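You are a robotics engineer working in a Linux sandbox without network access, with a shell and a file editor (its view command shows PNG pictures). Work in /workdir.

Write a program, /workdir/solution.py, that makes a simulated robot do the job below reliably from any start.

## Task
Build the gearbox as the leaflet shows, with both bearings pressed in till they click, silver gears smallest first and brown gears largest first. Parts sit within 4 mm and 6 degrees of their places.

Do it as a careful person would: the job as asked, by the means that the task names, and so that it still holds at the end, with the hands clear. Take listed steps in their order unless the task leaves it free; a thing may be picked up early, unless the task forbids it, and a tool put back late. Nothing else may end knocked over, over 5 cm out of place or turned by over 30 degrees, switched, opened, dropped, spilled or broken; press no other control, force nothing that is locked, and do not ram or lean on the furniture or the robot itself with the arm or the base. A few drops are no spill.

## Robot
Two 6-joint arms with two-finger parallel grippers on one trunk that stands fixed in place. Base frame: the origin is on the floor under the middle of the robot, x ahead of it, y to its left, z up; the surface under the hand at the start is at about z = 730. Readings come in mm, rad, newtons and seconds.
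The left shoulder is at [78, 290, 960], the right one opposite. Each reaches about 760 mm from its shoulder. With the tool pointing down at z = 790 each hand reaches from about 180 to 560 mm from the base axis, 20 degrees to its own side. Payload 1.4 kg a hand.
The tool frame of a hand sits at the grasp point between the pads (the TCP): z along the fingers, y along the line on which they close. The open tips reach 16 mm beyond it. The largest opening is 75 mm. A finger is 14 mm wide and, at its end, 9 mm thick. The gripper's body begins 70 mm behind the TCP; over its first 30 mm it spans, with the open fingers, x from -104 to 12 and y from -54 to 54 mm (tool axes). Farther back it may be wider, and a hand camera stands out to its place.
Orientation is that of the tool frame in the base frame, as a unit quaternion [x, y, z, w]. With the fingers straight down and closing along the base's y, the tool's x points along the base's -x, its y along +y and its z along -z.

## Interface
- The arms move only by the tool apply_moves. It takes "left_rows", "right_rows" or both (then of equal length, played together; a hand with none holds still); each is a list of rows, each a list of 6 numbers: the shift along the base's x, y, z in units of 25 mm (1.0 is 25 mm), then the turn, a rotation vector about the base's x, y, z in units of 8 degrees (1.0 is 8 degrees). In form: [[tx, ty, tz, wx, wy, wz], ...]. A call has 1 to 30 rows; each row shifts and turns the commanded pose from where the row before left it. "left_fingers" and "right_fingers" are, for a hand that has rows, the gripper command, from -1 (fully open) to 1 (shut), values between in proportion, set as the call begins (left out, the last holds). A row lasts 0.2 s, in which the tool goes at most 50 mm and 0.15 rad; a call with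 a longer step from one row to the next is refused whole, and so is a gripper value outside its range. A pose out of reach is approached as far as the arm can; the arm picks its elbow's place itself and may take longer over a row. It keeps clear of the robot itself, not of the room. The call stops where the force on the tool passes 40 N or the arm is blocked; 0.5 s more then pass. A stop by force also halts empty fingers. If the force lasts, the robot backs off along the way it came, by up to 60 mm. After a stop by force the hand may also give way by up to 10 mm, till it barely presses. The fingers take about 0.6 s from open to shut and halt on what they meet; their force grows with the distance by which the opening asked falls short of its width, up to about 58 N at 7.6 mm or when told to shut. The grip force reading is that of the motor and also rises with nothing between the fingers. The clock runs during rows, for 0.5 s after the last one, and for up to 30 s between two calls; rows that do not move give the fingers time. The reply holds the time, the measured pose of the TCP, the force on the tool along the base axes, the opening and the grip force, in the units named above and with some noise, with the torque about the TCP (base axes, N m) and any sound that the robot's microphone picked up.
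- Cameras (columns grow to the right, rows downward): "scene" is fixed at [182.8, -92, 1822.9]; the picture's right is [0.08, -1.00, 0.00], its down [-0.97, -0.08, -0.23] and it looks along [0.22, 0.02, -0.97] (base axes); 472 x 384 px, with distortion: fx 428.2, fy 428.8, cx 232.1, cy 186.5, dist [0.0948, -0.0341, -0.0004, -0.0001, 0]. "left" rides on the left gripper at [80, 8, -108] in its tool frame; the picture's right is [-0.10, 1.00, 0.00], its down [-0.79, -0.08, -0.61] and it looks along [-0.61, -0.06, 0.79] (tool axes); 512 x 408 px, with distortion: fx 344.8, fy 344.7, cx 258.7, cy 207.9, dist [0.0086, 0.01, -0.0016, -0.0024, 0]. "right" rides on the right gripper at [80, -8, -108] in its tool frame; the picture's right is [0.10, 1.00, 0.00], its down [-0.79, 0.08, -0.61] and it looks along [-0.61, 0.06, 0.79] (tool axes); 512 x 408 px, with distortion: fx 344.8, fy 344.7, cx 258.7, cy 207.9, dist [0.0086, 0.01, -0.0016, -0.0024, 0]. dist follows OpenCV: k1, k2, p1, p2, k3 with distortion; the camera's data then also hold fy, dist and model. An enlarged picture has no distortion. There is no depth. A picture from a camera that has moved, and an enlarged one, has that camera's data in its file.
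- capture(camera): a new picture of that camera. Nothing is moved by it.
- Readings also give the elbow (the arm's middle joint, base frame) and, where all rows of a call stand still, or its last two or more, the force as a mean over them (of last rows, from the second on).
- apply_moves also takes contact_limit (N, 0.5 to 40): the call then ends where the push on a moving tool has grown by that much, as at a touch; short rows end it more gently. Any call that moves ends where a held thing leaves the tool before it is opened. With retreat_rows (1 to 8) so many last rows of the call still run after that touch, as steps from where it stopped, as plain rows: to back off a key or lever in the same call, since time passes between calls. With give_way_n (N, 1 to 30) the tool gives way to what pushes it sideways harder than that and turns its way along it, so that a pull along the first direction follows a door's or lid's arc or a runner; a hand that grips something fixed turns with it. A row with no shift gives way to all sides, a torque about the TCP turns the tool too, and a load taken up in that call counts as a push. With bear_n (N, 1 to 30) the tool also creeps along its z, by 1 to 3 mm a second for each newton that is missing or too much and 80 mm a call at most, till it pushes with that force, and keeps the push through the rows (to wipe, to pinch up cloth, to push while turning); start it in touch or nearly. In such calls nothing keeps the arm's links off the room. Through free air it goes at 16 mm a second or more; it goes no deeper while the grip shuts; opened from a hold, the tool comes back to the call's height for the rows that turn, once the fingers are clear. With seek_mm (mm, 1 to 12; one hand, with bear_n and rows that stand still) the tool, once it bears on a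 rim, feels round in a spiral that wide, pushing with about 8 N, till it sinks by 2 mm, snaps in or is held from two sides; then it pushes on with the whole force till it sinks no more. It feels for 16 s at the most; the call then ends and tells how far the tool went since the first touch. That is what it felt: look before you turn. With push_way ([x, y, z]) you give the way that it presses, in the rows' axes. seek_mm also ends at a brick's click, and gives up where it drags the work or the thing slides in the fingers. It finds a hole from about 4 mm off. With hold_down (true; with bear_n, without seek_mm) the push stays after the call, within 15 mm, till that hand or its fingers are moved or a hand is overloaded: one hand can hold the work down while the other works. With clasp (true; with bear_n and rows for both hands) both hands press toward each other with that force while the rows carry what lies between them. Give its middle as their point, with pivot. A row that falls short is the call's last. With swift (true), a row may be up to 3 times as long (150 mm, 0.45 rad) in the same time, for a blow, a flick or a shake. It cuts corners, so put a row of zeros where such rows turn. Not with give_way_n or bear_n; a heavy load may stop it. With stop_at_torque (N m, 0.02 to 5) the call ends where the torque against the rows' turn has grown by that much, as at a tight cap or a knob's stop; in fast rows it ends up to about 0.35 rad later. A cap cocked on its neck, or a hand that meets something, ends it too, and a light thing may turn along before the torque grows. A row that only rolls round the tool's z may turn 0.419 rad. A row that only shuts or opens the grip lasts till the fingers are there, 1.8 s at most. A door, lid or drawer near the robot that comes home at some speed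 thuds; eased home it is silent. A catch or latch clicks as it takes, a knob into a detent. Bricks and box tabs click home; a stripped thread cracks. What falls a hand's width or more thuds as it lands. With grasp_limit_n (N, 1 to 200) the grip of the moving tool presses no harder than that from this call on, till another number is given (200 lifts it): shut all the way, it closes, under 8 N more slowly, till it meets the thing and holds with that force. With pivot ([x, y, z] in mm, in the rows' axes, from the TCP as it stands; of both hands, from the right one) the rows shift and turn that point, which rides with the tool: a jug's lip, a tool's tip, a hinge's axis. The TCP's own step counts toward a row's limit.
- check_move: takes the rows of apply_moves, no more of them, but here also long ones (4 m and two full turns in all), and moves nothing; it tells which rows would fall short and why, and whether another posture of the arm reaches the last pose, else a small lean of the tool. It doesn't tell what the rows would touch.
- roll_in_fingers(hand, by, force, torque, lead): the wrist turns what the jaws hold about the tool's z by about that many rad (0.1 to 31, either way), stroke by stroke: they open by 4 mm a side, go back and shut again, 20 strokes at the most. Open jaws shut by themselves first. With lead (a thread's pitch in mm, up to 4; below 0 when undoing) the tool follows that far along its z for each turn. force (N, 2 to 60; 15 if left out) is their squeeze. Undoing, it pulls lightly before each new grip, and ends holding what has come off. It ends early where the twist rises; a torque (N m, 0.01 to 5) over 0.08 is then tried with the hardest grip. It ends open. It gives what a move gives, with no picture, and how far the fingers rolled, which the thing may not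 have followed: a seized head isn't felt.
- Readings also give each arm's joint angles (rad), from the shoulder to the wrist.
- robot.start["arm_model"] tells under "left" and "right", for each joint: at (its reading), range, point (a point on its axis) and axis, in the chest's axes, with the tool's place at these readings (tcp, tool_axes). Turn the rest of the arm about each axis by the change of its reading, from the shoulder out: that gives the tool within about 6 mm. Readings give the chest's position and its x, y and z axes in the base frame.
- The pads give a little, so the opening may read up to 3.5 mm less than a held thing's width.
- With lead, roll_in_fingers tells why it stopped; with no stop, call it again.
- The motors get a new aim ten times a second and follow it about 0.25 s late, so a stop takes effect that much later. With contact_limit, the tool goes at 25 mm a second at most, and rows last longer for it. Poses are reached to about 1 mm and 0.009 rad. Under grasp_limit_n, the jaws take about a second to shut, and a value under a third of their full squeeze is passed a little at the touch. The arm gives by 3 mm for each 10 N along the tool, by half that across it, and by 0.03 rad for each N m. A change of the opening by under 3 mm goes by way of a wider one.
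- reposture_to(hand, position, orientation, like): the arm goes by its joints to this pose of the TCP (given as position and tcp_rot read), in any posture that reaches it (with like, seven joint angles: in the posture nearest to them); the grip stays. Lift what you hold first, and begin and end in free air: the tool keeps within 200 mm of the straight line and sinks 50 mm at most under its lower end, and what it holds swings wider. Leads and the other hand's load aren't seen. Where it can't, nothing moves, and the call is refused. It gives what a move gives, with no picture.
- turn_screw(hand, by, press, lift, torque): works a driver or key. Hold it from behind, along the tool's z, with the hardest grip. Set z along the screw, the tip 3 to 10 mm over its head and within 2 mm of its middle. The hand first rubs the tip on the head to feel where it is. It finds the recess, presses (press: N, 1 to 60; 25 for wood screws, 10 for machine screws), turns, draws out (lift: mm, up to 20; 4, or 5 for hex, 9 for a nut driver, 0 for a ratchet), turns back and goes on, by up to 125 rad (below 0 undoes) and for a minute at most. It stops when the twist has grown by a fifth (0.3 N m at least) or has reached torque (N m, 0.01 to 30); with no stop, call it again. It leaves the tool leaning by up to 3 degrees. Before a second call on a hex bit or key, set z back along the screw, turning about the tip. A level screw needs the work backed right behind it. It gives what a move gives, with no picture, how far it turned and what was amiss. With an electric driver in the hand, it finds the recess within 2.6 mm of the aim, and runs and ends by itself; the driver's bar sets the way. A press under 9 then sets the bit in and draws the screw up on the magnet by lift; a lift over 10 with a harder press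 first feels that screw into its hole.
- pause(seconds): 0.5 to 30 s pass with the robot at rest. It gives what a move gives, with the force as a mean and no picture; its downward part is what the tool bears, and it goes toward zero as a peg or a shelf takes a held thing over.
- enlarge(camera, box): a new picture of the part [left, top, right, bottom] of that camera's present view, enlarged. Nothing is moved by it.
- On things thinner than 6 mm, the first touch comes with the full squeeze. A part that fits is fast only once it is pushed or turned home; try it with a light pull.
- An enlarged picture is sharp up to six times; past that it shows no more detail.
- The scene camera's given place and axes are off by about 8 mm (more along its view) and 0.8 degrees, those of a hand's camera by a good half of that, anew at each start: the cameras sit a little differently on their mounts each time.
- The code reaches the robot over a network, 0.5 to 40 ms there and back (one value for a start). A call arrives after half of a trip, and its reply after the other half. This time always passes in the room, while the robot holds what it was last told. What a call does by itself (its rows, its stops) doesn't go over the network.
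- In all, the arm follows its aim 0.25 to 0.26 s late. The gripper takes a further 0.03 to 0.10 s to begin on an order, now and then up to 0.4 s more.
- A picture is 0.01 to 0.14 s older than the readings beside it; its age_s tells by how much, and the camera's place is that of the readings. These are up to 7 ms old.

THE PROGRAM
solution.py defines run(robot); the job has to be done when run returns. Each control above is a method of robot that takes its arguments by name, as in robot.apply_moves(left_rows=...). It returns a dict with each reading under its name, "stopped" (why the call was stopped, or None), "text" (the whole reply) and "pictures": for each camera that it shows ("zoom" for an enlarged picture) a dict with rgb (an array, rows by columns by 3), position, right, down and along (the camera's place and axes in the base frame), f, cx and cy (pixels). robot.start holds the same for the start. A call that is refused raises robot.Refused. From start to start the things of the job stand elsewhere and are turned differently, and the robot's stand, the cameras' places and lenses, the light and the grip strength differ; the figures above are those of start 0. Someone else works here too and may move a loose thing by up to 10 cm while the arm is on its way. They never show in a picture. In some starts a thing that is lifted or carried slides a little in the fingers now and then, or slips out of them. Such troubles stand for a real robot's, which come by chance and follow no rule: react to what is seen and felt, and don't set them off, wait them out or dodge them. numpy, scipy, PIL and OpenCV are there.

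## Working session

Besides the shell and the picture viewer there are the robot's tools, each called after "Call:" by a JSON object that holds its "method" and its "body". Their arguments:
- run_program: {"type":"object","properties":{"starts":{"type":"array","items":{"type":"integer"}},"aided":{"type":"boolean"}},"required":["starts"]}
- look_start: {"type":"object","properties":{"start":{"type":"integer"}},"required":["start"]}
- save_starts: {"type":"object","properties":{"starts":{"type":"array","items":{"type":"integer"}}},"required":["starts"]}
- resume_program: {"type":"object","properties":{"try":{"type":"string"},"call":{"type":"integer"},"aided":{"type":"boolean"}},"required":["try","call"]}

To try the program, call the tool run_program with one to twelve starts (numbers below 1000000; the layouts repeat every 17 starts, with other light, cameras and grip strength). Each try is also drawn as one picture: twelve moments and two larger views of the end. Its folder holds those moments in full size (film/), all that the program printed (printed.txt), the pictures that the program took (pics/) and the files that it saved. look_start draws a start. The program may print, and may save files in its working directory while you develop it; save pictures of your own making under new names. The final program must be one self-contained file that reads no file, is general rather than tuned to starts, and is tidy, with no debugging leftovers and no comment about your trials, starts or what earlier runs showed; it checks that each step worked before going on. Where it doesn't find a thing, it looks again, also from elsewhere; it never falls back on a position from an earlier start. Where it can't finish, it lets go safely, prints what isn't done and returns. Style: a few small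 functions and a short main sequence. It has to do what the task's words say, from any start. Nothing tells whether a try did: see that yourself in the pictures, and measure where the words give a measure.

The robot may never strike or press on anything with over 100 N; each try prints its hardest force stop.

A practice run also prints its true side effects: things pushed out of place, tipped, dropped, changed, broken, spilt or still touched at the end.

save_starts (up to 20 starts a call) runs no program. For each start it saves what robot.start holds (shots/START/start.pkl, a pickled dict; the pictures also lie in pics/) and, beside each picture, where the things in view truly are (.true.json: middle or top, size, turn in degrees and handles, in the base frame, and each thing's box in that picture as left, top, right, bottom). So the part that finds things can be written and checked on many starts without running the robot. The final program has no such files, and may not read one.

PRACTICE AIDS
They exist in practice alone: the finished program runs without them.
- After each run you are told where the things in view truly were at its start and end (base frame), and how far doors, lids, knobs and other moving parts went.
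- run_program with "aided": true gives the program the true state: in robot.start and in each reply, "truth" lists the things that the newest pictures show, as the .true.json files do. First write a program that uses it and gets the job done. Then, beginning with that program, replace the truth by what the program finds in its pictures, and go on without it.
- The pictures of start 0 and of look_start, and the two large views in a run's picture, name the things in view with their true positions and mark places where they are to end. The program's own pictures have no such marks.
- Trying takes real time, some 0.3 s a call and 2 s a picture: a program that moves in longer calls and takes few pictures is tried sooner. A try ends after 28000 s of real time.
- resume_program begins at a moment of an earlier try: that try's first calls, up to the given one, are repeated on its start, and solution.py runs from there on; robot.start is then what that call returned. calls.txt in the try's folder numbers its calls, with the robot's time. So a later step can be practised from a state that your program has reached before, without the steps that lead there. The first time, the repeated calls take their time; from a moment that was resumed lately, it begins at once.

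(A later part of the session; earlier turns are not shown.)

```bash
cd /workdir/src; cat d_arm.py e_bench.py
```

```text
# ---------------------------------------------------------------- an arm

DETAIL = 4.5                # pixels to the mm, at the most
SLAB = (170, 893)           # x and z of the front edge of the trunk, on which the arms stand
BULK = np.array([(x, y, z, 0) for x in (-104, 12) for y in (-54, 54) for z in (-70, -100)]      # the hand, as balls
                + [(0, 54, -30, 0), (0, -54, -30, 0), (80, 0, -108, 0), (80, 0, -135, 0)]
                + [(-44, 0, -110, 55), (-44, 0, -167, 50)], float)
FINGER = ((16, -7, 8), (4, -28, 8), (-12, -44, 15), (-60, -80, 28))     # z, the x of its back, its thickness
TIPS = np.array([[0.0, 0, 12]])
MIDDLE = np.array([400, 0, TABLE])                      # of the work
DOUBTS = np.repeat([8, 3, 2, 1.5, 1], [3, 3, 1, 6, 3])  # how large each of the error_terms may be


def camera_pose(picture):
    result = pose(picture["position"])
    result[:3, :3] = Rotation.from_matrix(np.c_[picture["right"], picture["down"], picture["along"]]).as_matrix()
    return result


def hand_lumps(opening):
    """The fingers' sections, the gripper's body and its camera, as lumps of eight corners in the tool frame."""
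    cuts = np.array([[(x, opening / 2 + y, z) for x in (back, 7) for y in (0, thick)] for z, back, thick in FINGER])
    boxes = (((-108, 16), (-58, 58), (-66, -130)), ((64, 96), (-26, 26), (-102, -142)))
    return ([np.vstack(ends) * (1, side, 1) for ends in zip(cuts, cuts[1:]) for side in (1, -1)]
            + [np.array([(x, y, z) for x in xs for y in ys for z in zs], float) for xs, ys, zs in boxes])


class Arm:
    """One arm with its camera. Its readings are corrected by what the pictures have shown."""

    def __init__(self, robot, name):
        self.robot, self.name, self.reply = robot, name, robot.start
        self.side = 1 if name == "left" else -1
        self.base = np.array([60.0, 300.0 * self.side, 960.0])
        picture = robot.start["pictures"][name]
        self.f, self.centre = picture["f"], np.array([picture["cx"], picture["cy"]])
        self.read_camera = camera_pose(picture)
        self.mount = self.read_mount = inv(self.read_tool()) @ self.read_camera
        self.errors, self.doubts, self.rest_error = np.zeros(len(DOUBTS)), np.diag(DOUBTS ** 2), np.zeros(6)
        self.gauged, self.bumps = False, 0
        self.clicks = 0                         # bearings heard to snap in, less those heard to pop out
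        self.held, self.grip = None, None       # the part in the fingers, and its pose in the tool frame
        self.spoilt = False                     # whether this hold has had its chance

    def read_tool(self):
        rotation = Rotation.from_quat(self.reply[self.name + "_tcp_rot"]).as_rotvec(degrees=True)
        return pose(self.reply[self.name + "_position"], rotation)

    @property
    def opening(self):
        return self.reply[self.name + "_width"]

    @property
    def tool(self):
        read = self.read_camera @ inv(self.mount)
        return nudged(read, read[:3, 3], *np.split(self.error_terms(read) @ self.errors + self.rest_error, 2))

    def skeleton(self, tools):
        """The wrist's place, and the directions outward, to the left and along the link that carries it."""
        wrist = carry(tools, (-44, 0, -166.7))
        out = unit((wrist - self.base) * (1, 1, 0))
        left = np.cross(UP, out)
        return wrist, out, left, unit(np.cross(left, np.cross(tools[..., :3, 2], left)))

    def error_terms(self, tool):
        """How the tool is shifted and turned by errors in the arm's stand, its joints' zeros and its camera's mount."""
        wrist, out, left, link = self.skeleton(tool)
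        tcp, own = tool[:3, 3], tool[:3, :3].T
        axes = [(MIDDLE, UP), (self.base, UP), (self.base + 20 * out, left), (self.reply[self.name + "_elbow"], left),
                (wrist - 73.7 * link, left), (wrist, np.cross(left, link)), (wrist, own[2])] + [(tcp, axis) for axis in own]
        turns = [np.r_[np.radians(np.cross(axis, tcp - point)), axis] for point, axis in axes]
        return np.vstack([np.c_[np.vstack([np.eye(3), own]), np.zeros((6, 3))]] + turns).T

    def learn(self, true_tool):
        """A step of a Kalman filter for the errors. What they don't explain holds till the arm travels on."""
        read = self.read_camera @ inv(self.mount)
        terms, error = self.error_terms(read), np.r_[(true_tool - read)[:3, 3], rotation_of(true_tool @ inv(read))]
        gain = self.doubts @ terms.T @ inv(terms @ self.doubts @ terms.T + np.diag([4] * 3 + [0.3] * 3))
        self.errors = self.errors + gain @ (error - terms @ self.errors)
        self.doubts = self.doubts - gain @ terms @ self.doubts
        self.rest_error = error - terms @ self.errors

    def strain(self, tools):
        """How near the joints are to their ends, and the hand to the trunk: 0 is easy, above 1 is out of reach."""
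        tools = nudged(tools, MIDDLE, -self.errors[:3], -self.errors[6] * UP)
        wrist, out, left, link = self.skeleton(tools)
        x, z, ahead, arm = tools[..., :3, 0], tools[..., :3, 2], np.cross(left, link), wrist - 73.7 * link - self.base
        far, high = dot(arm, out) - 20, arm[..., 2]
        span = np.hypot(far, high)
        bend = np.arccos(np.clip((span ** 2 - 264 ** 2 - 252.2 ** 2) / (2 * 264 * 252.2), -1, 1))
        shoulder = np.arctan2(far, high) - np.arctan2(252.2 * np.sin(bend), 264 + 252.2 * np.cos(bend))
        nod = np.pi - np.arctan2(dot(z, out), -z[..., 2]) - shoulder - bend - 0.24
        roll = np.arctan2(dot(np.cross(ahead, x), z), dot(ahead, x))
        beyond = carry(tools, BULK[:, :3])[..., ::2] - SLAB
        gap = (norm(np.maximum(beyond, 0), axis=-1) + np.minimum(beyond.max(-1), 0) - BULK[:, 3]).min(-1)
        return np.max([(span - 470) / 44, (200 - span) / 60, (abs(nod) - 1.3) / 0.2, (abs(roll) - 1.5) / 0.48,
                       (shoulder - 1.6) / 0.4, (-0.5 - shoulder) / 0.5, (abs(dot(z, left)) - 0.5) / 0.45,
                       (38 - gap) / 30, 0 * span], axis=0)

    def send(self, rows, **options):
        rows = (np.array(rows, float) / ((25,) * 3 + (8,) * 3)).tolist()
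        self.note(self.robot.apply_moves(**{self.name + "_rows": rows}, **options))
        part = self.held
        if part and self.opening < 0.4 * part.width:
            self.open(part.width + 14)
            raise Lost(part)
        return self.reply["stopped"]

    def note(self, reply):
        self.reply = reply
        self.read_camera = self.read_tool() @ self.read_mount
        heard = reply["text"].partition("heard:")[2].partition("\n")[0]
        self.clicks += heard.count("snap") - heard.count("pop")

    def rest(self, seconds):
        self.note(self.robot.pause(seconds=seconds))

    def polar(self, tool):
        spoke = tool[:3, 3] - self.base
        wrist = Rotation.from_matrix((turn("z", -heading(spoke)) @ tool @ DOWN)[:3, :3]).as_euler("YXZ", degrees=True)
        return np.r_[heading(spoke), norm(spoke[:2]), spoke[2], wrist]

    def from_polar(self, values):
        angle, far, high, pitch, side, roll = np.transpose(values)
        spoke = pose(self.base) @ turn("z", angle) @ pose(np.stack([far, 0 * far, high], -1))
        return spoke @ turn("y", pitch) @ turn("x", side) @ turn("z", roll) @ DOWN

    def move(self, target, pace=1.0):
        """Goes to the pose on an arc round the arm's base. It swings while it is drawn in, and rises early."""
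        start, end = self.polar(self.tool), self.polar(target)
        outward, upward = np.sign(end - start)[1:3]
        haste = np.array([outward, -outward, upward] + [-outward] * 3)
        for count in range(1, 200):
            share = (1 - np.cos(np.linspace(0, np.pi, count + 1)))[:, None] / 2
            path = self.from_polar(start + (share + 0.9 * haste * share * (1 - share)) * (end - start))
            rows = np.c_[np.diff(path[:, :3, 3], axis=0), rotation_of(path[1:] @ inv(path[:-1]))]
            if norm(rows[:, :3], axis=1).max() < 42 * pace and norm(rows[:, 3:], axis=1).max() < 8.3:
                break
        for first in range(0, count, 30):
            if self.send(rows[first:first + 30]):
                self.bumps += 1
                raise (Setback if self.bumps < 4 else GiveUp)(f"the {self.name} arm was stopped on its way")

    def travel(self, target, pace=1.0):
        """A move through free air, after which the arm has come to rest. Tells whether it got there."""
        stretched = max(self.strain(target), self.strain(self.tool)) > 0.6
        self.rest_error = np.zeros(6)
        for leeway in (12, 25):
            self.move(target, pace * (0.5 if stretched else 1))
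            self.rest(2.0 if stretched else 0.5)
            if norm((target - self.tool)[:3, 3]) < leeway:
                return True
        return False

    def nudge(self, goal, limit=14, exact=False):
        """A slow move, which ends at a touch. An exact one always arrives from the same side,
        so that the friction in the joints always holds the tool back alike."""
        loop = np.r_[4 * self.skeleton(goal)[2] + 8 * UP, 0, 0, 0] * exact
        step = np.r_[(goal - self.tool)[:3, 3], rotation_of(goal @ inv(self.tool))] + loop
        count = int(min(max(norm(step[:3]) / 4.5, norm(step[3:]) / 3) + 1, 26))
        self.send([step / count] * count + [0 * loop, 0 * loop, -loop / 2, -loop / 2] * exact, contact_limit=limit)
        if self.strain(self.tool) > 0.6:
            self.rest(1.5)

    def bear_down(self, force, **options):
        self.send(np.zeros((10, 6)), bear_n=force, push_way=[0, 0, -1], **options)

    def open(self, opening):
        if self.held:
            self.held.pose, self.held = self.tool @ self.grip, None
        self.send(np.zeros((3, 6)), **{self.name + "_fingers": max(1 - opening / 37.5, -1)})

    def shut(self, part):
        """Grips the part, which the pads centre and square."""
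        grip = inv(self.tool) @ part.pose
        pinch = carry(grip, (0, 0, part.grip_height))
        square = np.degrees(np.cross(grip[:3, 2], unit(grip[:3, 2] * (1, 0, 1))))
        self.held, self.grip, self.spoilt = part, nudged(grip, pinch, pinch * (0, -1, 0), square), False
        self.send(np.zeros((5, 6)), **{self.name + "_fingers": 1})
        if abs(self.opening + 1 - part.width) > 3:
            self.open(part.width + 14)
            raise Lost(part)

    def held_lumps(self, tool):
        return [carry(tool @ self.grip, lump) for lump in self.held.body()] if self.held else []

    def lumps(self):
        *fingers, body, _ = hand_lumps(self.opening)
        return [carry(self.tool, lump) for lump in fingers + [body[::2]]] + self.held_lumps(self.tool)

    def park(self):
        home = self.from_polar(np.array([45.0 * self.side, 200, 40, 0, 0, 0]))
        if norm((home - self.tool)[:3, 3]) > 40:
            self.move(home)

    def view_pose(self, point, distance, swing=0.0, liked_pitch=0.0):
        """A tool pose from which the camera has the point in the free half of its picture."""
        pitch, extra = (grid.ravel() for grid in np.meshgrid(np.arange(0, 50, 5.0), np.arange(0, 200, 10.0)))
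        tools = turn("z", heading(point - self.base) + swing) @ turn("y", -pitch) @ DOWN
        sight = np.outer(distance + extra, unit(np.array([0, -0.3, 1]))) @ self.mount[:3, :3].T + self.mount[:3, 3]
        tools[:, :3, 3] = point - np.einsum("nij,nj->ni", tools[:, :3, :3], sight)
        cost = abs(pitch - liked_pitch) + extra / 3 + 1000 * np.maximum(self.strain(tools) - 0.5, 0)
        cost += 1e4 * (tools[:, 2, 3] < SAFE + 16)
        return tools[cost.argmin()]

    def sees(self, part, placed, grazing=0.17):
        """Whether the part, at this pose, is in the camera's picture and not seen too much from the side."""
        local = inv(self.tool @ self.mount) @ placed
        sight = unit(carry(local, part.middle))
        inside = all(abs(sight[:2]) < (0.65 * sight[2], 0.52 * sight[2]))
        return inside and -sight @ local[:3, 2] > part.steepest - grazing

    def look(self, points=None, width=100):
        """A picture of at least that width, enlarged round the points or else round the upper middle."""
        middle = np.array([256.0, 0])
        if points is not None:
            local = carry(inv(self.tool @ self.mount), points)
            pixels = local[:, :2] / np.maximum(local[:, 2:], 20) * self.f + self.centre
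            middle = (pixels.min(0) + pixels.max(0)) / 2
            width = min(max(*np.ptp(pixels, axis=0) * (1, 1.25), width, 512 * self.f / DETAIL / local[:, 2].mean()), 510)
        size = np.array([width, width / 1.25])
        corner = np.clip(middle - size / 2, 0, (512, 408) - size)
        picture = self.robot.enlarge(camera=self.name, box=np.r_[corner, corner + size].round().tolist())
        picture = picture["pictures"]["zoom"]
        self.read_camera = camera_pose(picture)
        view = View(picture, self.tool @ self.mount)
        view.hide(self.lumps())
        return view

    def gauge_fingers(self):
        """Finds where the fingers truly are for the camera. Tells whether they were seen."""
        fingers = Fingers(self.opening)
        view = self.look(carry(self.tool, np.vstack(fingers.outline)[:, :3]))
        view.hide([])
        guesses = self.tool @ pose(RANDOM.normal(0, 4.5, (3000, 3)))
        guesses = guesses[np.argsort(-view.rate(fingers, guesses, 0))[:6]]
        fits = np.array([view.snap(fingers, guess, (8, 5, 3, 2, 2), 1e12) for guess in guesses])
        scores = view.rate(fingers, fits)
        if scores.max() > fingers.good:
            self.mount, self.gauged = inv(fits[scores.argmax()]) @ view.camera, True
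        return self.gauged


# ---------------------------------------------------------------- what is on the table

GRID = np.array([[1.0, 0, 0], [0, 1, 700], [0, 0, 1]])      # from the table's x and y to a map's pixels
GRID_SIZE = (1100, 1400)
GRID_X, GRID_Y = np.meshgrid(*(np.arange(size, dtype=np.float32) - GRID[axis, 2] for axis, size in enumerate(GRID_SIZE)))


def map_values(image, points):
    u, v = np.moveaxis(points[..., :2] + GRID[:2, 2] + 0.5, -1, 0).astype(int)
    return image[v.clip(0, GRID_SIZE[1] - 1), u.clip(0, GRID_SIZE[0] - 1)]


def footprint(lump):
    return cv2.convexHull(np.round(lump[:, :2] + GRID[:2, 2]).astype(np.int32))


class Bench:
    """The arms, and what they have seen of the housing, the parts and the table."""

    def __init__(self, robot):
        self.arms = [Arm(robot, "left"), Arm(robot, "right")]
        self.busy = self.arms[0]
        self.housing, self.parts = Housing(), leaflet_parts()
        self.clutter = np.ones(GRID_SIZE[::-1], np.float32)

    def use(self, arm):
        for other in self.arms:
            if other is not arm:
                other.park()
        self.busy = arm
        return arm

    def nearest_arm(self, point):
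        return self.use(min(self.arms, key=lambda arm: norm(point - arm.base)))

    def seat(self, part):
        return self.housing.pose @ part.seat

    def stack(self, y):
        """The parts on the axis at this y of the housing that are in it, from the bottom up."""
        return [part for part in self.parts if part.seat[1, 3] == y and (part.fitted or part.placed)]

    def loose(self):
        """Whether there is a bearing in the housing that has not clicked, or has popped out since."""
        return sum(arm.clicks for arm in self.arms) < sum(part.fitted or part.placed for part in self.parts[:2])

    def next_part(self):
        waiting = [part for part in self.parts if part.in_the_way] + [part for part in self.parts if not part.fitted]
        return self.busy.held or next(iter(waiting), None)

    def off_seat(self, part):
        """How far from its place the part was last seen: under 1 it sits, under 4 it is nearly in.
        It can't lie too deep, so that counts for little."""
        x, y, z = part.place - carry(self.seat(part), part.middle)
        return max(norm((x, y, max(z, z / 3))) / 3, tilt_of(part.pose) / 5)

    def may_rest(self, points, floor):
        """Whether the points lie where the parts are laid out or, for a raised floor, over the housing."""
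        x, y, _ = np.moveaxis(points - self.housing.pose[:3, 3], -1, 0)
        return (abs(x) < 85) & (abs(y) < 125) if floor else (-200 < x) & (x < 325) & (abs(y) < 430)

    def look(self, arm, thing=None, margin=0.0, width=100, placed=None):
        """A picture round the thing, in which the hand and what is built up above the thing don't count."""
        points = None if thing is None else carry(thing.pose if placed is None else placed, thing.hull)
        if margin:
            points = np.vstack([points + margin * step for step in np.vstack([np.eye(3), -np.eye(3)])])
        view = arm.look(points, width)
        level = np.vstack(thing.lumps())[:, 2].max() if thing in self.parts else TABLE
        built = [lump for part in self.parts if part.fitted and part is not thing for lump in part.lumps()]
        built += self.housing.lumps()[-2:] if thing in self.parts else []
        view.hide(arm.lumps() + [np.maximum(lump, (-1e4, -1e4, level)) for lump in built if lump[:, 2].max() > level + 3])
        return view

    def sight_housing(self, arm, slack, expected=None):
        """Looks at the housing and corrects the arm's readings by it. Tells whether it was seen."""
        housing = self.housing
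        expected = housing.pose if expected is None else expected
        view = self.look(arm, housing, slack, placed=expected)
        housing.seen_from(carry(inv(expected), view.eye))
        score, seen = view.follow(housing, expected, slack)
        if score > housing.good:
            housing.pose = pose(np.r_[seen[:2, 3], TABLE]) if housing.pose is None else housing.pose
            arm.learn(housing.pose @ inv(seen) @ arm.tool)
        return score > housing.good

    def find_housing(self, arm):
        """Searches for the housing from one place after another, and checks a find from close up."""
        self.use(arm)
        for x, y in ((400, 0), (340, 100), (460, -100), (460, 100), (340, -100), (400, 0)):
            point = np.array([x, y, TABLE]) if self.housing.pose is None else self.housing.place
            arm.travel(arm.view_pose(point, 420, y / 10))
            if arm.gauged or arm.gauge_fingers():
                self.housing.seen_from(1e4 * UP)
                if any(self.sight_housing(arm, 6, seen) for _, seen in arm.look(None, 510).search(self.housing)):
                    return self.calibrate(arm)
        raise Setback(f"the {arm.name} hand's camera did not find the housing and its own fingers")

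    def calibrate(self, arm):
        """Sights the housing in several postures, so that the arm's errors show."""
        for distance, swing, pitch in ((320, 0, 0), (260, 45, 0), (260, 35, 30), (260, -35, 30), (260, -45, 0)):
            arm.travel(arm.view_pose(self.housing.place, distance, swing * arm.side, pitch))
            self.sight_housing(arm, 15)

    def track(self, arm, part, slack, grace=0.13):
        """Looks closely at the part where it should be, and tells whether it is there."""
        view = self.look(arm, part, slack + 6)
        score, seen = view.follow(part, part.pose, slack)
        near = norm(carry(seen, part.middle) - part.place) < slack + 3
        if view.believes(part, score + grace * near, seen):
            part.pose, part.score = part.steadied(seen, np.eye(4)), score
            return True
        return False

    def scan(self, arm, view, parts):
        """Searches the picture for these parts. A find at a new place is checked from close up."""
        floors = (0, 25, 50, 75) if self.parts[2].fitted else (0, 25)
        finds = [(score, part, seen) for part in parts for floor in (floors if part.strayed else [0])
                 for score, seen in view.search(part, self.may_rest, floor)]
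        for score, part, seen in sorted(finds, key=lambda find: -find[0]):
            middle, before = carry(seen, part.middle), part.pose
            rivals = [other for other in self.parts
                      if other is not part and other.pose is not None and view.in_line(middle, other)]
            same = before is not None and norm(part.place - middle) < 30
            if part not in parts or any(score < (0.62 if part.strayed else rival.score) for rival in rivals):
                continue
            if before is not None and score < max(part.good, 0 if same else part.score - 0.1):
                continue
            part.pose = seen
            if not (same or self.track(arm, part, 3, 0)):
                part.pose = before
                continue
            parts = [other for other in parts if other is not part]
            for rival in rivals:
                if not rival.fitted and norm(rival.place - middle) < 0.7 * (rival.radius + part.radius):
                    rival.pose = None

    def note_clutter(self, view, middle, radius):
        """Enters the picture's strong edges round this point in the map of the table."""
        to_picture = (view.lens @ inv(view.camera) @ pose((0, 0, TABLE + 6)))[:, [0, 1, 3]] @ inv(GRID)
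        layers = np.dstack([cv2.GaussianBlur(view.field[..., 2] ** 10 * view.shown, (0, 0), 1), view.shown])
        layers = cv2.warpPerspective(layers, to_picture, GRID_SIZE, flags=cv2.INTER_LINEAR | cv2.WARP_INVERSE_MAP)
        fresh = (layers[..., 1] > 0.9) & (np.hypot(GRID_X - middle[0], GRID_Y - middle[1]) < radius)
        self.clutter[fresh] = cv2.dilate(layers[..., 0], np.ones((5, 5)))[fresh]

    def outlooks(self, near):
        """Points of the table to look at, each with the distance, swing and pitch; first those round this place."""
        angles = ((0, 0), (50, 25), (-50, 25), (0, 30))
        if near is not None:
            yield from ((np.r_[near[:2], TABLE + 10], 280, *angle) for angle in angles)
        for shift, angle in zip((0, -60, 45, 0), angles):
            cells = [self.housing.pose[:3, 3] + (x + shift, y * side + shift * side / 2, 0) for side in (1, -1)
                     for x, y in ((-60, 90), (-60, 270), (90, 270), (240, 270), (240, 90), (90, 90))]
            for cell in cells if near is None else sorted(cells, key=lambda cell: norm(cell - near)):
                yield cell, 340, *angle

    def survey(self, wanted, near=None, least=0):
        """Looks over the table from at least so many places, till the wanted parts are found."""
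        for count, (point, distance, swing, pitch) in enumerate(self.outlooks(near)):
            if count >= least and all(part.pose is not None for part in wanted):
                return
            arm = self.nearest_arm(point)
            arm.travel(arm.view_pose(point, distance, swing * arm.side, pitch))
            view = self.look(arm, width=300)
            self.note_clutter(view, point, 160)
            view.hide(arm.lumps())
            alike = [part.colour for part in wanted if part.strayed]
            self.scan(arm, view, [part for part in self.parts
                                  if part.pose is None or part.colour in alike and not part.fitted])

    def find_again(self, part):
        """Looks for a part that has gone: in its seat, if it may have fallen there, and all over the table."""
        if part.last_place is not None and norm((part.last_place - self.seat(part)[:3, 3])[:2]) < 30:
            part.pose = self.seat(part)
            self.busy.travel(self.busy.view_pose(part.place, 250))
            if self.sight_housing(self.busy, 12) and self.track(self.busy, part, 25):
                part.placed = True
                return
            part.pose = None
        self.survey([part], part.last_place)
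        if part.pose is None:
            raise GiveUp(f"the {part.name} was not found")
        part.placed = self.off_seat(part) < 4
```

```bash
cd /workdir/src; cat f_plan.py g_skills.py
```

```text
# ---------------------------------------------------------------- planning

MARGINS = ((0, HOPELESS), (2, 15), (4, 6), (8, 2), (16, 1), (28, 0.5))     # the price of coming that close to a thing
STYLES = ((0, 14, 0, False), (6, 7, 0, False), (10, 12, 8, False), (10, 12, -8, False),    # of taking a part: the price,
          (16, 12, 0, True), (20, 7, 0, True), (24, 10, 8, True), (24, 10, -8, True))      # play, skew, whether high up


def skin(corners, step):
    """Points all over the surface of a lump of eight corners."""
    points = np.reshape(corners, (2, 2, 2, 3)).astype(float)
    for axis in range(3):
        first, last = np.moveaxis(points, axis, 0)
        points = np.moveaxis(np.linspace(first, last, int(norm(last - first, axis=-1).max() / step) + 2), 0, axis)
    outer = np.ones(points.shape[:3], bool)
    outer[1:-1, 1:-1, 1:-1] = False
    return points[outer]


def hand_points(opening):
    """Points on the fingers and their way in, the gripper's body and its camera, in the tool frame."""
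    way_in = [(x, side * (opening / 2 - 4), 16) for x in (-6, 0, 6) for side in (1, -1)]
    return np.vstack([skin(lump, step) for lump, step in zip(hand_lumps(opening), [7] * 4 + [11] * 4)] + [way_in])


def raised(tools, height):
    return pose(np.multiply.outer(height, (0, 0, 1))) @ tools


def aloft(arm, tools, points):
    """The poses, raised till the points are at a safe height, and drawn back as suits the arm and its camera."""
    lift = np.maximum(SAFE - carry(tools, points)[..., 2].min(-1, keepdims=True), 0)
    back, inward = tools[..., :3, 2] * (-1, -1, 0), unit((arm.base - tools[..., :3, 3]) * (1, 1, 0))
    options = np.array([pose(lift * ((0, 0, 1) + slope * back) + pull * inward) @ tools
                        for pull in (0, 20, 40, 60) for slope in (0.8, 0.4, 0)])
    best = np.maximum(arm.strain(options), 0.6).argmin(0)
    return np.take_along_axis(options, best[None, ..., None, None], 0)[0]


class Relief:
    """Height maps of all that the hand must not touch, grown by each of the margins."""

    def __init__(self, bench, but, later=False):
        """With later, it is as it will be when the turn of the part that is left out has come."""
        lumps = bench.housing.lumps()
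        for index, part in enumerate(bench.parts):
            placed = bench.seat(part) if later and index < bench.parts.index(but) else part.pose
            if part is not but and placed is not None:
                lumps += [carry(placed, lump) for lump in part.body()]
        lumps.sort(key=lambda lump: lump[:, 2].max())
        x, y = GRID_X - bench.housing.place[0], GRID_Y - bench.housing.place[1]
        beside, corner = np.maximum(x - 315, abs(y) - 410), np.minimum(x - 170, abs(y) - 405)
        self.maps, self.clutter = [], bench.clutter
        for margin, _ in MARGINS:       # outside the parts' area stand other things, the tall ones far off
            self.maps.append(TABLE + np.maximum(2.5 * (beside + margin), 20 * (corner + margin)).clip(0))
            for lump in lumps:
                cv2.fillConvexPoly(self.maps[-1], footprint(lump), lump[:, 2].max())
                cv2.polylines(self.maps[-1], [footprint(lump)], True, lump[:, 2].max(), 2 * margin + 1)

    def cost(self, points):
        """For each set of points, how close it comes to things, and how cluttered the table is under it."""
        close = sum(price * (points[..., 2] < map_values(heights, points)).any(-1)
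                    for heights, (_, price) in zip(self.maps, MARGINS))
        low = np.clip((TABLE + 30 - points[..., 2]) / 20, 0, 1)
        return close + 10 * (map_values(self.clutter, points) * low).max(-1)


def strain_cost(arm, tools, rise):
    strain = np.maximum(arm.strain(tools), arm.strain(raised(tools, rise)))
    return 30 * np.maximum(strain - 0.3, 0) ** 2 + 1.5 * strain + HOPELESS * (strain > 1)


def effort(arm, relief, tools, opening, rise):
    """The cost of coming down on each pose from so much above it."""
    cost = strain_cost(arm, tools, rise)
    able, points = cost < HOPELESS, hand_points(opening)
    if able.any():
        near = raised(tools[able], rise)
        high = aloft(arm, near, points[::5])
        between = 0.6 * near + 0.4 * high
        cost[able] += (relief.cost(carry(tools[able], points)) + 0.3 * relief.cost(carry(between, points[::2]))
                       + HOPELESS * (np.maximum(arm.strain(high), arm.strain(between)) > 1))
    return cost


def seat_effort(bench, arm, relief, part, holds):
    """For each hold, the least cost of taking the part to its seat, and the pose it then has there."""
    seats = bench.seat(part) @ turn("z", np.arange(0, 360, 10 if part.round else 180))
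    tools = raised(seats[:, None] @ holds, part.lowered)
    cost = effort(arm, relief, tools, part.width + 8, part.entry - part.lowered)
    blind = abs(part.measure(holds)[0]) > 44        # the camera would not see the housing
    return cost.min(0) + part.hold_cost(holds) + HOPELESS * blind, seats[cost.argmin(0)]


def onward_cost(bench, arm, relief, part, detour):
    """For each way of holding the part, the cost of taking it to its seat, or of setting it down to take it anew."""
    holds = part.holds()[0]
    return np.minimum(seat_effort(bench, arm, relief, part, holds)[0], detour + 0.3 * part.hold_cost(holds))


def plan_pick(bench, part, later=False):
    """The best way to take the part: its cost, the arm, the tool's pose in the part's frame and the fingers' play."""
    relief, plans = Relief(bench, part, later), []
    onward = [onward_cost(bench, arm, relief, part, part.detour) for arm in bench.arms]
    for price, play, skew, high in STYLES:
        if any(plan[0] < price for plan in plans):
            break
        holds = part.holds(skew=skew)
        tools = raised(part.pose, max(-part.clearance(part.pose), 0) + high * part.spare) @ holds
        price += tilt_of(tools @ DOWN) / 30
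        for tool in part.tried:
            price += 10 * np.exp(-(angle_between(tools, tool) / 25) ** 2 - (norm(part.place - tool[:3, 3]) / 60) ** 2)
        for arm, rest in zip(bench.arms, onward):
            cost = effort(arm, relief, tools, part.width + play, part.rise(part.pose))
            cost += price + rest + angle_between(tools, arm.tool) / 60
            plans.append((cost.min(), arm, holds.reshape(-1, 4, 4)[cost.argmin()], play))
    return min(plans, key=lambda plan: plan[0])


def plan_retake(bench, part, places):
    """For each of these poses of the part, the least cost of taking it there and onward, and the tool's pose."""
    relief, holds, costs, tools = Relief(bench, part, True), part.holds(), [], []
    under_table = carry(places[0] @ holds, hand_points(part.width + 14)[::3])[..., 2].min(-1) < TABLE
    holds, under_table = (values[::3 if part.round else 1] for values in (holds, under_table))
    for arm in bench.arms:
        onward = onward_cost(bench, arm, relief, part, 30) + HOPELESS * under_table
        for best in np.argsort(onward, axis=None)[:8]:
            tools.append(places @ holds.reshape(-1, 4, 4)[best])
            costs.append(onward.flat[best] + strain_cost(arm, tools[-1], 30))
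    return np.min(costs, 0).clip(0, 70), np.array(tools)[np.argmin(costs, 0), np.arange(len(places))]


def plan_spot(bench, arm, part, laid):
    """The cost and the tool's pose of setting the held part down at the best free place, to be taken again there."""
    relief = Relief(bench, part)
    free = ((bench.clutter < 0.3) & (relief.maps[0] <= TABLE)).astype(np.uint8)
    _, fields, sizes, _ = cv2.connectedComponentsWithStats(free)     # a small field is the top of something
    room = cv2.distanceTransform(free * (sizes[:, -1] > 20000)[fields], cv2.DIST_L2, 5)
    spots = bench.housing.pose[:3, 3] + [(x, y, 0) for x in range(-80, 240, 16) for y in range(-320, 340, 16)]
    spots = spots[np.argsort(-map_values(room, spots))[:300]]
    places = (pose(spots)[:, None] @ turn("z", np.arange(0, 360, 20)) @ laid).reshape(-1, 4, 4)
    cost, again = plan_retake(bench, part, places)
    cost += np.maximum(28 - map_values(room, carry(places, part.hull[::3])).min(1), 0) ** 2 / 25
    grips = turn("z", np.arange(0, 360, 5)) @ inv(arm.grip)
    tools = raised(places @ (grips[(laid @ grips)[:, 2, 2].argmin()] if part.round else grips[0]), 3)
    best = np.argsort(cost + strain_cost(arm, tools, 30) + 3 * RANDOM.random(len(cost)))[:500]
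    cost = cost[best] + effort(arm, relief, tools[best], part.width + 14, 30)
    cost += Relief(bench, part, True).cost(carry(again[best], hand_points(part.width + 14))).clip(0, 30)
    return cost.min(), raised(tools[best[cost.argmin()]], -3)



# ---------------------------------------------------------------- handling a part

def steer(arm, aim, points, tolerance, tries=5):
    """Looks and moves in turn till these points of the tool are over those of the pose that aim gives.
    Tells how far off it ends."""
    for done in range(tries + 1):
        goal = aim()
        shifts, angle = carry(goal, points) - carry(arm.tool, points), angle_between(goal, arm.tool)
        off = max(norm(shifts[:, :2], axis=1).max(), abs(shifts[:, 2].mean()) - 2.5, angle / 1.5)
        if off < tolerance * (1 + 0.15 * done) or done == tries:
            return off
        arm.nudge(goal, exact=True)


def load_points(arm):
    return np.vstack([hand_points(arm.opening)] + arm.held_lumps(np.eye(4)))


def rise_clear(arm):
    """Goes straight up as far as the arm easily can, then back to a safe height."""
    points = load_points(arm)
    lack = SAFE - carry(arm.tool, points)[:, 2].min()
    if lack > 8:
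        heights = np.linspace(min(lack, 22), lack, 20)
        arm.move(raised(arm.tool, heights[arm.strain(raised(arm.tool, heights)) < 0.7].max(initial=heights[0])), 0.3)
        arm.travel(aloft(arm, arm.tool, points), 0.6)


def come_over(bench, arm, goal, rise):
    """Travels to the safe height over the goal."""
    if not bench.use(arm).travel(aloft(arm, raised(goal, rise), load_points(arm)), 0.6 if arm.held else 1.0):
        raise Setback(f"the {arm.name} arm did not get where it was sent")


def look_over(bench, arm, part):
    """Brings the map up to date round the part, which may have been moved."""
    face = (turn("z", -heading(part.place - arm.base)) @ part.pose)[:3, 2]
    steep = part.shade > 0 and tilt_of(part.pose) > 35
    bench.use(arm).travel(arm.view_pose(part.place, 230, steep * np.clip(heading(-face), -80, 80), steep * 25))
    if norm(part.place - bench.housing.place) < 190:
        bench.sight_housing(arm, 15)
    if not bench.track(arm, part, 18):
        raise Lost(part)
    view = bench.look(arm, part, 90)
    view.hide(arm.lumps() + part.lumps())
    bench.scan(arm, view, [other for other in bench.parts if other is not part and not other.fitted])
    bench.note_clutter(view, part.place, part.size + 70)
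    cv2.fillConvexPoly(bench.clutter, footprint(np.vstack(part.lumps())), 0)


def reach_for(bench, arm, part, hold, play):
    """Steers the open fingers down to their hold on the part."""
    like, rise = part.pose, part.rise(part.pose)

    def aim(height, slack=5):
        if arm.sees(part, part.pose) and not bench.track(arm, part, slack):
            if height and arm.sees(part, part.pose, -0.05):
                raise Lost(part)
        return raised(part.turned_like(part.pose, like) @ hold, height)

    arm.nudge(raised(like @ hold, rise + 16), exact=True)
    arm.nudge(aim(rise, 10), exact=True)
    if steer(arm, lambda: aim(rise), TIPS, play / 7) > 5:
        raise Setback(f"the hand did not get over the {part.name}")
    miss = (part.turned_like(part.pose, like) @ hold - arm.tool)[:3, 3]
    for grace in (0, 0, part.spare, part.spare + 1):
        arm.nudge(pose(miss) @ arm.tool)
        miss = (aim(0) - arm.tool)[:3, 3]
        if abs(miss[2]) < max(part.leeway, grace + 1) and norm(miss[:2]) < 3 + grace / 2:
            return
        miss *= 0.8
    raise Setback(f"the fingers did not get down round the {part.name}")


def pick(bench, part):
    """Takes the part and lifts it."""
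    arm = plan_pick(bench, part)[1]
    look_over(bench, arm, part)
    cost, arm, hold, play = plan_pick(bench, part)
    part.tried.append(part.pose @ hold)
    if cost > HOPELESS:
        raise Setback(f"there is no way to take the {part.name}")
    come_over(bench, arm, part.pose @ hold, part.rise(part.pose))
    arm.open(part.width + play)
    reach_for(bench, arm, part, hold, play)
    arm.shut(part)
    part.tried.pop()
    rise_clear(arm)


def check_hold(arm):
    """Finds how the part sits in the fingers, unless it can't be seen there. Tells whether all is well."""
    part = arm.held
    if not arm.sees(part, arm.tool @ arm.grip):
        return True
    view = arm.look(np.vstack(arm.held_lumps(arm.tool)), 200)
    view.hide([])
    for slack in (4, 15):
        expected = arm.tool @ arm.grip
        score, seen = view.follow(part, expected, slack)
        if view.believes(part, score + 0.13, seen):
            arm.grip = inv(arm.tool) @ part.steadied(seen, expected)
            return True
    return False


def gauged(bench, arm, goal):
    """Hands the goal back once the housing has shown where the tool truly is."""
    if not any(bench.sight_housing(arm, slack) for slack in (4, 12, 20)):
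        raise Setback("lost sight of the housing")
    return goal


def lower(bench, arm, part, seated, width):
    """Lowers the part from over its seat, feeling round for it if need be. Tells whether it is caught there."""
    def miss():
        goal = gauged(bench, arm, seated)
        return (carry(arm.tool @ arm.grip, part.guides) - carry(goal @ arm.grip, part.guides)).mean(0)

    height = part.lowered if isinstance(part, Gear) else -6
    arm.nudge(raised(arm.tool, seated[2, 3] + height - arm.tool[2, 3]), limit=13)
    offset = miss()
    if isinstance(part, Bearing) or offset[2] > part.caught:
        arm.bear_down(15, seek_mm=width)
        offset = miss()
    return offset[2] < part.caught and norm(offset[:2]) < (2.2 if isinstance(part, Bearing) else 5)


def place(bench, arm, part, like):
    """Takes the held part to its seat, and lets go once it is caught there."""
    def over_seat(height):
        return raised(part.turned_like(bench.seat(part), like) @ inv(arm.grip), height)

    come_over(bench, arm, over_seat(0), part.entry)
    arm.nudge(over_seat(part.entry + (4 if bench.sight_housing(arm, 10) else 14)), exact=True)
    for width in (6, 9, 9):
        check_hold(arm)
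        if steer(arm, lambda: gauged(bench, arm, over_seat(part.entry)), carry(arm.grip, part.guides), 0.9, 6) > 4:
            continue
        if lower(bench, arm, part, over_seat(0), width):
            arm.open(part.width + 8)
            part.placed = True
            return rise_clear(arm)
        arm.move(raised(arm.tool, (over_seat(part.entry + 8) - arm.tool)[2, 3]), 0.2)
    for below in bench.stack(part.seat[1, 3])[-1:]:
        below.fitted, below.placed = False, True
    raise Setback(f"the {part.name} did not go in")


def set_down(bench, arm):
    """Puts the held part on a free spot of the table."""
    part = arm.held
    plans = [plan_spot(bench, arm, part, laid) for laid in part.lays(part.measure(inv(arm.grip))[0])]
    cost, goal = min(plans, key=lambda plan: plan[0])
    if cost > HOPELESS:
        raise Setback(f"there is no room to set the {part.name} down")
    cv2.fillConvexPoly(bench.clutter, footprint(np.vstack(arm.held_lumps(goal))), 1)
    come_over(bench, arm, goal, 30)
    arm.nudge(raised(goal, 28))
    arm.nudge(raised(goal, 14), exact=True)
    for _ in range(4):
        before = arm.tool[2, 3]
        if arm.send([(0, 0, -1.2, 0, 0, 0)] * 14, contact_limit=7) and before - arm.tool[2, 3] < 2:
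            break
    if norm((arm.tool - goal)[:3, 3]) > 18:
        raise Setback(f"the {part.name} did not get down to the table")
    arm.open(part.width + 14)
    if part.odd_tilt(part.pose) > 22:
        part.forget()
    rise_clear(arm)


def deliver(bench, arm, part):
    """Takes the held part to its seat or, if its turn has not come or the hold is no good, to the table."""
    if not arm.spoilt:
        arm.spoilt, part.in_the_way = True, False
        if not check_hold(arm):
            raise Setback(f"can't tell how the {part.name} sits in the fingers")
        if not all(other.fitted for other in bench.parts[:bench.parts.index(part)]):
            return set_down(bench, arm)
        cost, seats = seat_effort(bench, arm, Relief(bench, part), part, inv(arm.grip)[None])
        if cost[0] < part.detour + 8:
            return place(bench, arm, part, seats[0])
    part.detour = min(2 * part.detour, 60)
    set_down(bench, arm)


def press(bench, arm, part, force):
    """Pushes on a bearing with both fingertips, one of them on its high side, or on the top of its shaft."""
    opening = 1.3 * part.radius if isinstance(part, Bearing) else 0
    tools = bench.seat(part) @ part.holds(part.height + part.depth).reshape(-1, 4, 4)
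    cost = effort(arm, Relief(bench, part), raised(tools, 1), opening, 10) + (tilt_of(tools @ DOWN) / 10) ** 2
    cost += angle_between(tools, arm.tool) / 30 + 60 * abs(tools[:, :2, 0] @ part.pose[:2, 2])
    goal = raised(tools[cost.argmin()], 14)
    come_over(bench, arm, goal, 0)
    arm.open(opening)
    arm.nudge(goal, exact=True)
    steer(arm, lambda: gauged(bench, arm, goal), TIPS, 1.5)
    clicks = arm.clicks
    arm.nudge(raised(arm.tool, -24), limit=12)
    if arm.clicks <= clicks:
        arm.bear_down(force)
    rise_clear(arm)


def inspect(bench, part):
    """Looks how the part lies in the housing, if need be from several sides. Tells how far off it is."""
    arm, offs = bench.busy, []
    for swing in (None, 0, 40, -40):
        if swing is not None:
            arm.travel(arm.view_pose(part.place, 230, swing))
        if bench.sight_housing(arm, 10) and (bench.track(arm, part, 8) or bench.track(arm, part, 20)):
            offs.append(bench.off_seat(part))
            if offs[-1] < 1 or offs[-1] > 1.6 or len(offs) == 2:
                return offs[-1]
    raise Lost(part)


def make_fast(bench, part):
    """Sees that the part sits, and presses the bearings till each has clicked, this part's first."""
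    off = inspect(bench, part)
    if off < 4 and bench.loose():
        y = part.seat[1, 3] or bench.parts[0].seat[1, 3]
        for force in (20, 30):
            for pressed in bench.stack(y)[:2][-1:] + bench.stack(-y)[:2][-1:]:
                if bench.loose():
                    press(bench, bench.busy, pressed, force)
        off = inspect(bench, part)
    part.fitted = off < 1 and not (isinstance(part, Bearing) and bench.loose() and part.steps < 12)
    part.placed = False


def recover(bench, part, setback):
    """Takes note of a part that has gone, and brings the hand to a safe height."""
    for _ in range(3):
        print(f"Trying again: {setback}.")
        if isinstance(setback, Lost):
            part.forget()
        try:
            bench.busy.rest(1.0)
            return rise_clear(bench.busy)
        except Setback as further:
            setback = further
    raise GiveUp(f"the {bench.busy.name} arm is stuck")


def shut_in(bench, part):
    """Whether the part could be taken now, but hardly once the gearbox has grown."""
    if part.pose is None or norm(part.place - bench.housing.place) > 220:
        return False
    later = plan_pick(bench, part, later=True)[0]
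    return later > 25 and later > plan_pick(bench, part)[0] + 3


def work_on(bench, part):
    """Does what the part needs next."""
    part.steps += 1
    if part.steps > 36:
        raise GiveUp(f"the {part.name} could not be brought to its place")
    try:
        if bench.busy.held:
            deliver(bench, bench.busy, part)
        elif part.pose is None:
            bench.find_again(part)
        elif part.placed:
            make_fast(bench, part)
        else:
            pick(bench, part)
    except Setback as setback:
        recover(bench, part, setback)


def withdraw(bench):
    """Sets down what a hand still holds, and takes both hands out of the way."""
    for arm in bench.arms:
        try:
            rise_clear(arm)
            if arm.held:
                set_down(bench, arm)
            arm.park()
        except (Setback, GiveUp) as setback:
            print(f"Could not withdraw: {setback}.")


def run(robot):
    bench = Bench(robot)
    try:
        for arm in bench.arms:
            bench.find_housing(arm)
        bench.survey(bench.parts, least=12)
        for part in bench.parts[3:]:
            part.in_the_way = shut_in(bench, part)
        while part := bench.next_part():
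            work_on(bench, part)
        print("The gearbox is built" + (", but a bearing would not click." if bench.loose() else "."))
    except (GiveUp, Setback, robot.Refused) as reason:
        missing = ", ".join(part.name for part in bench.parts if not part.fitted)
        print(f"Stopped, as {reason}. Not built in: {missing}.")
    withdraw(bench)
```

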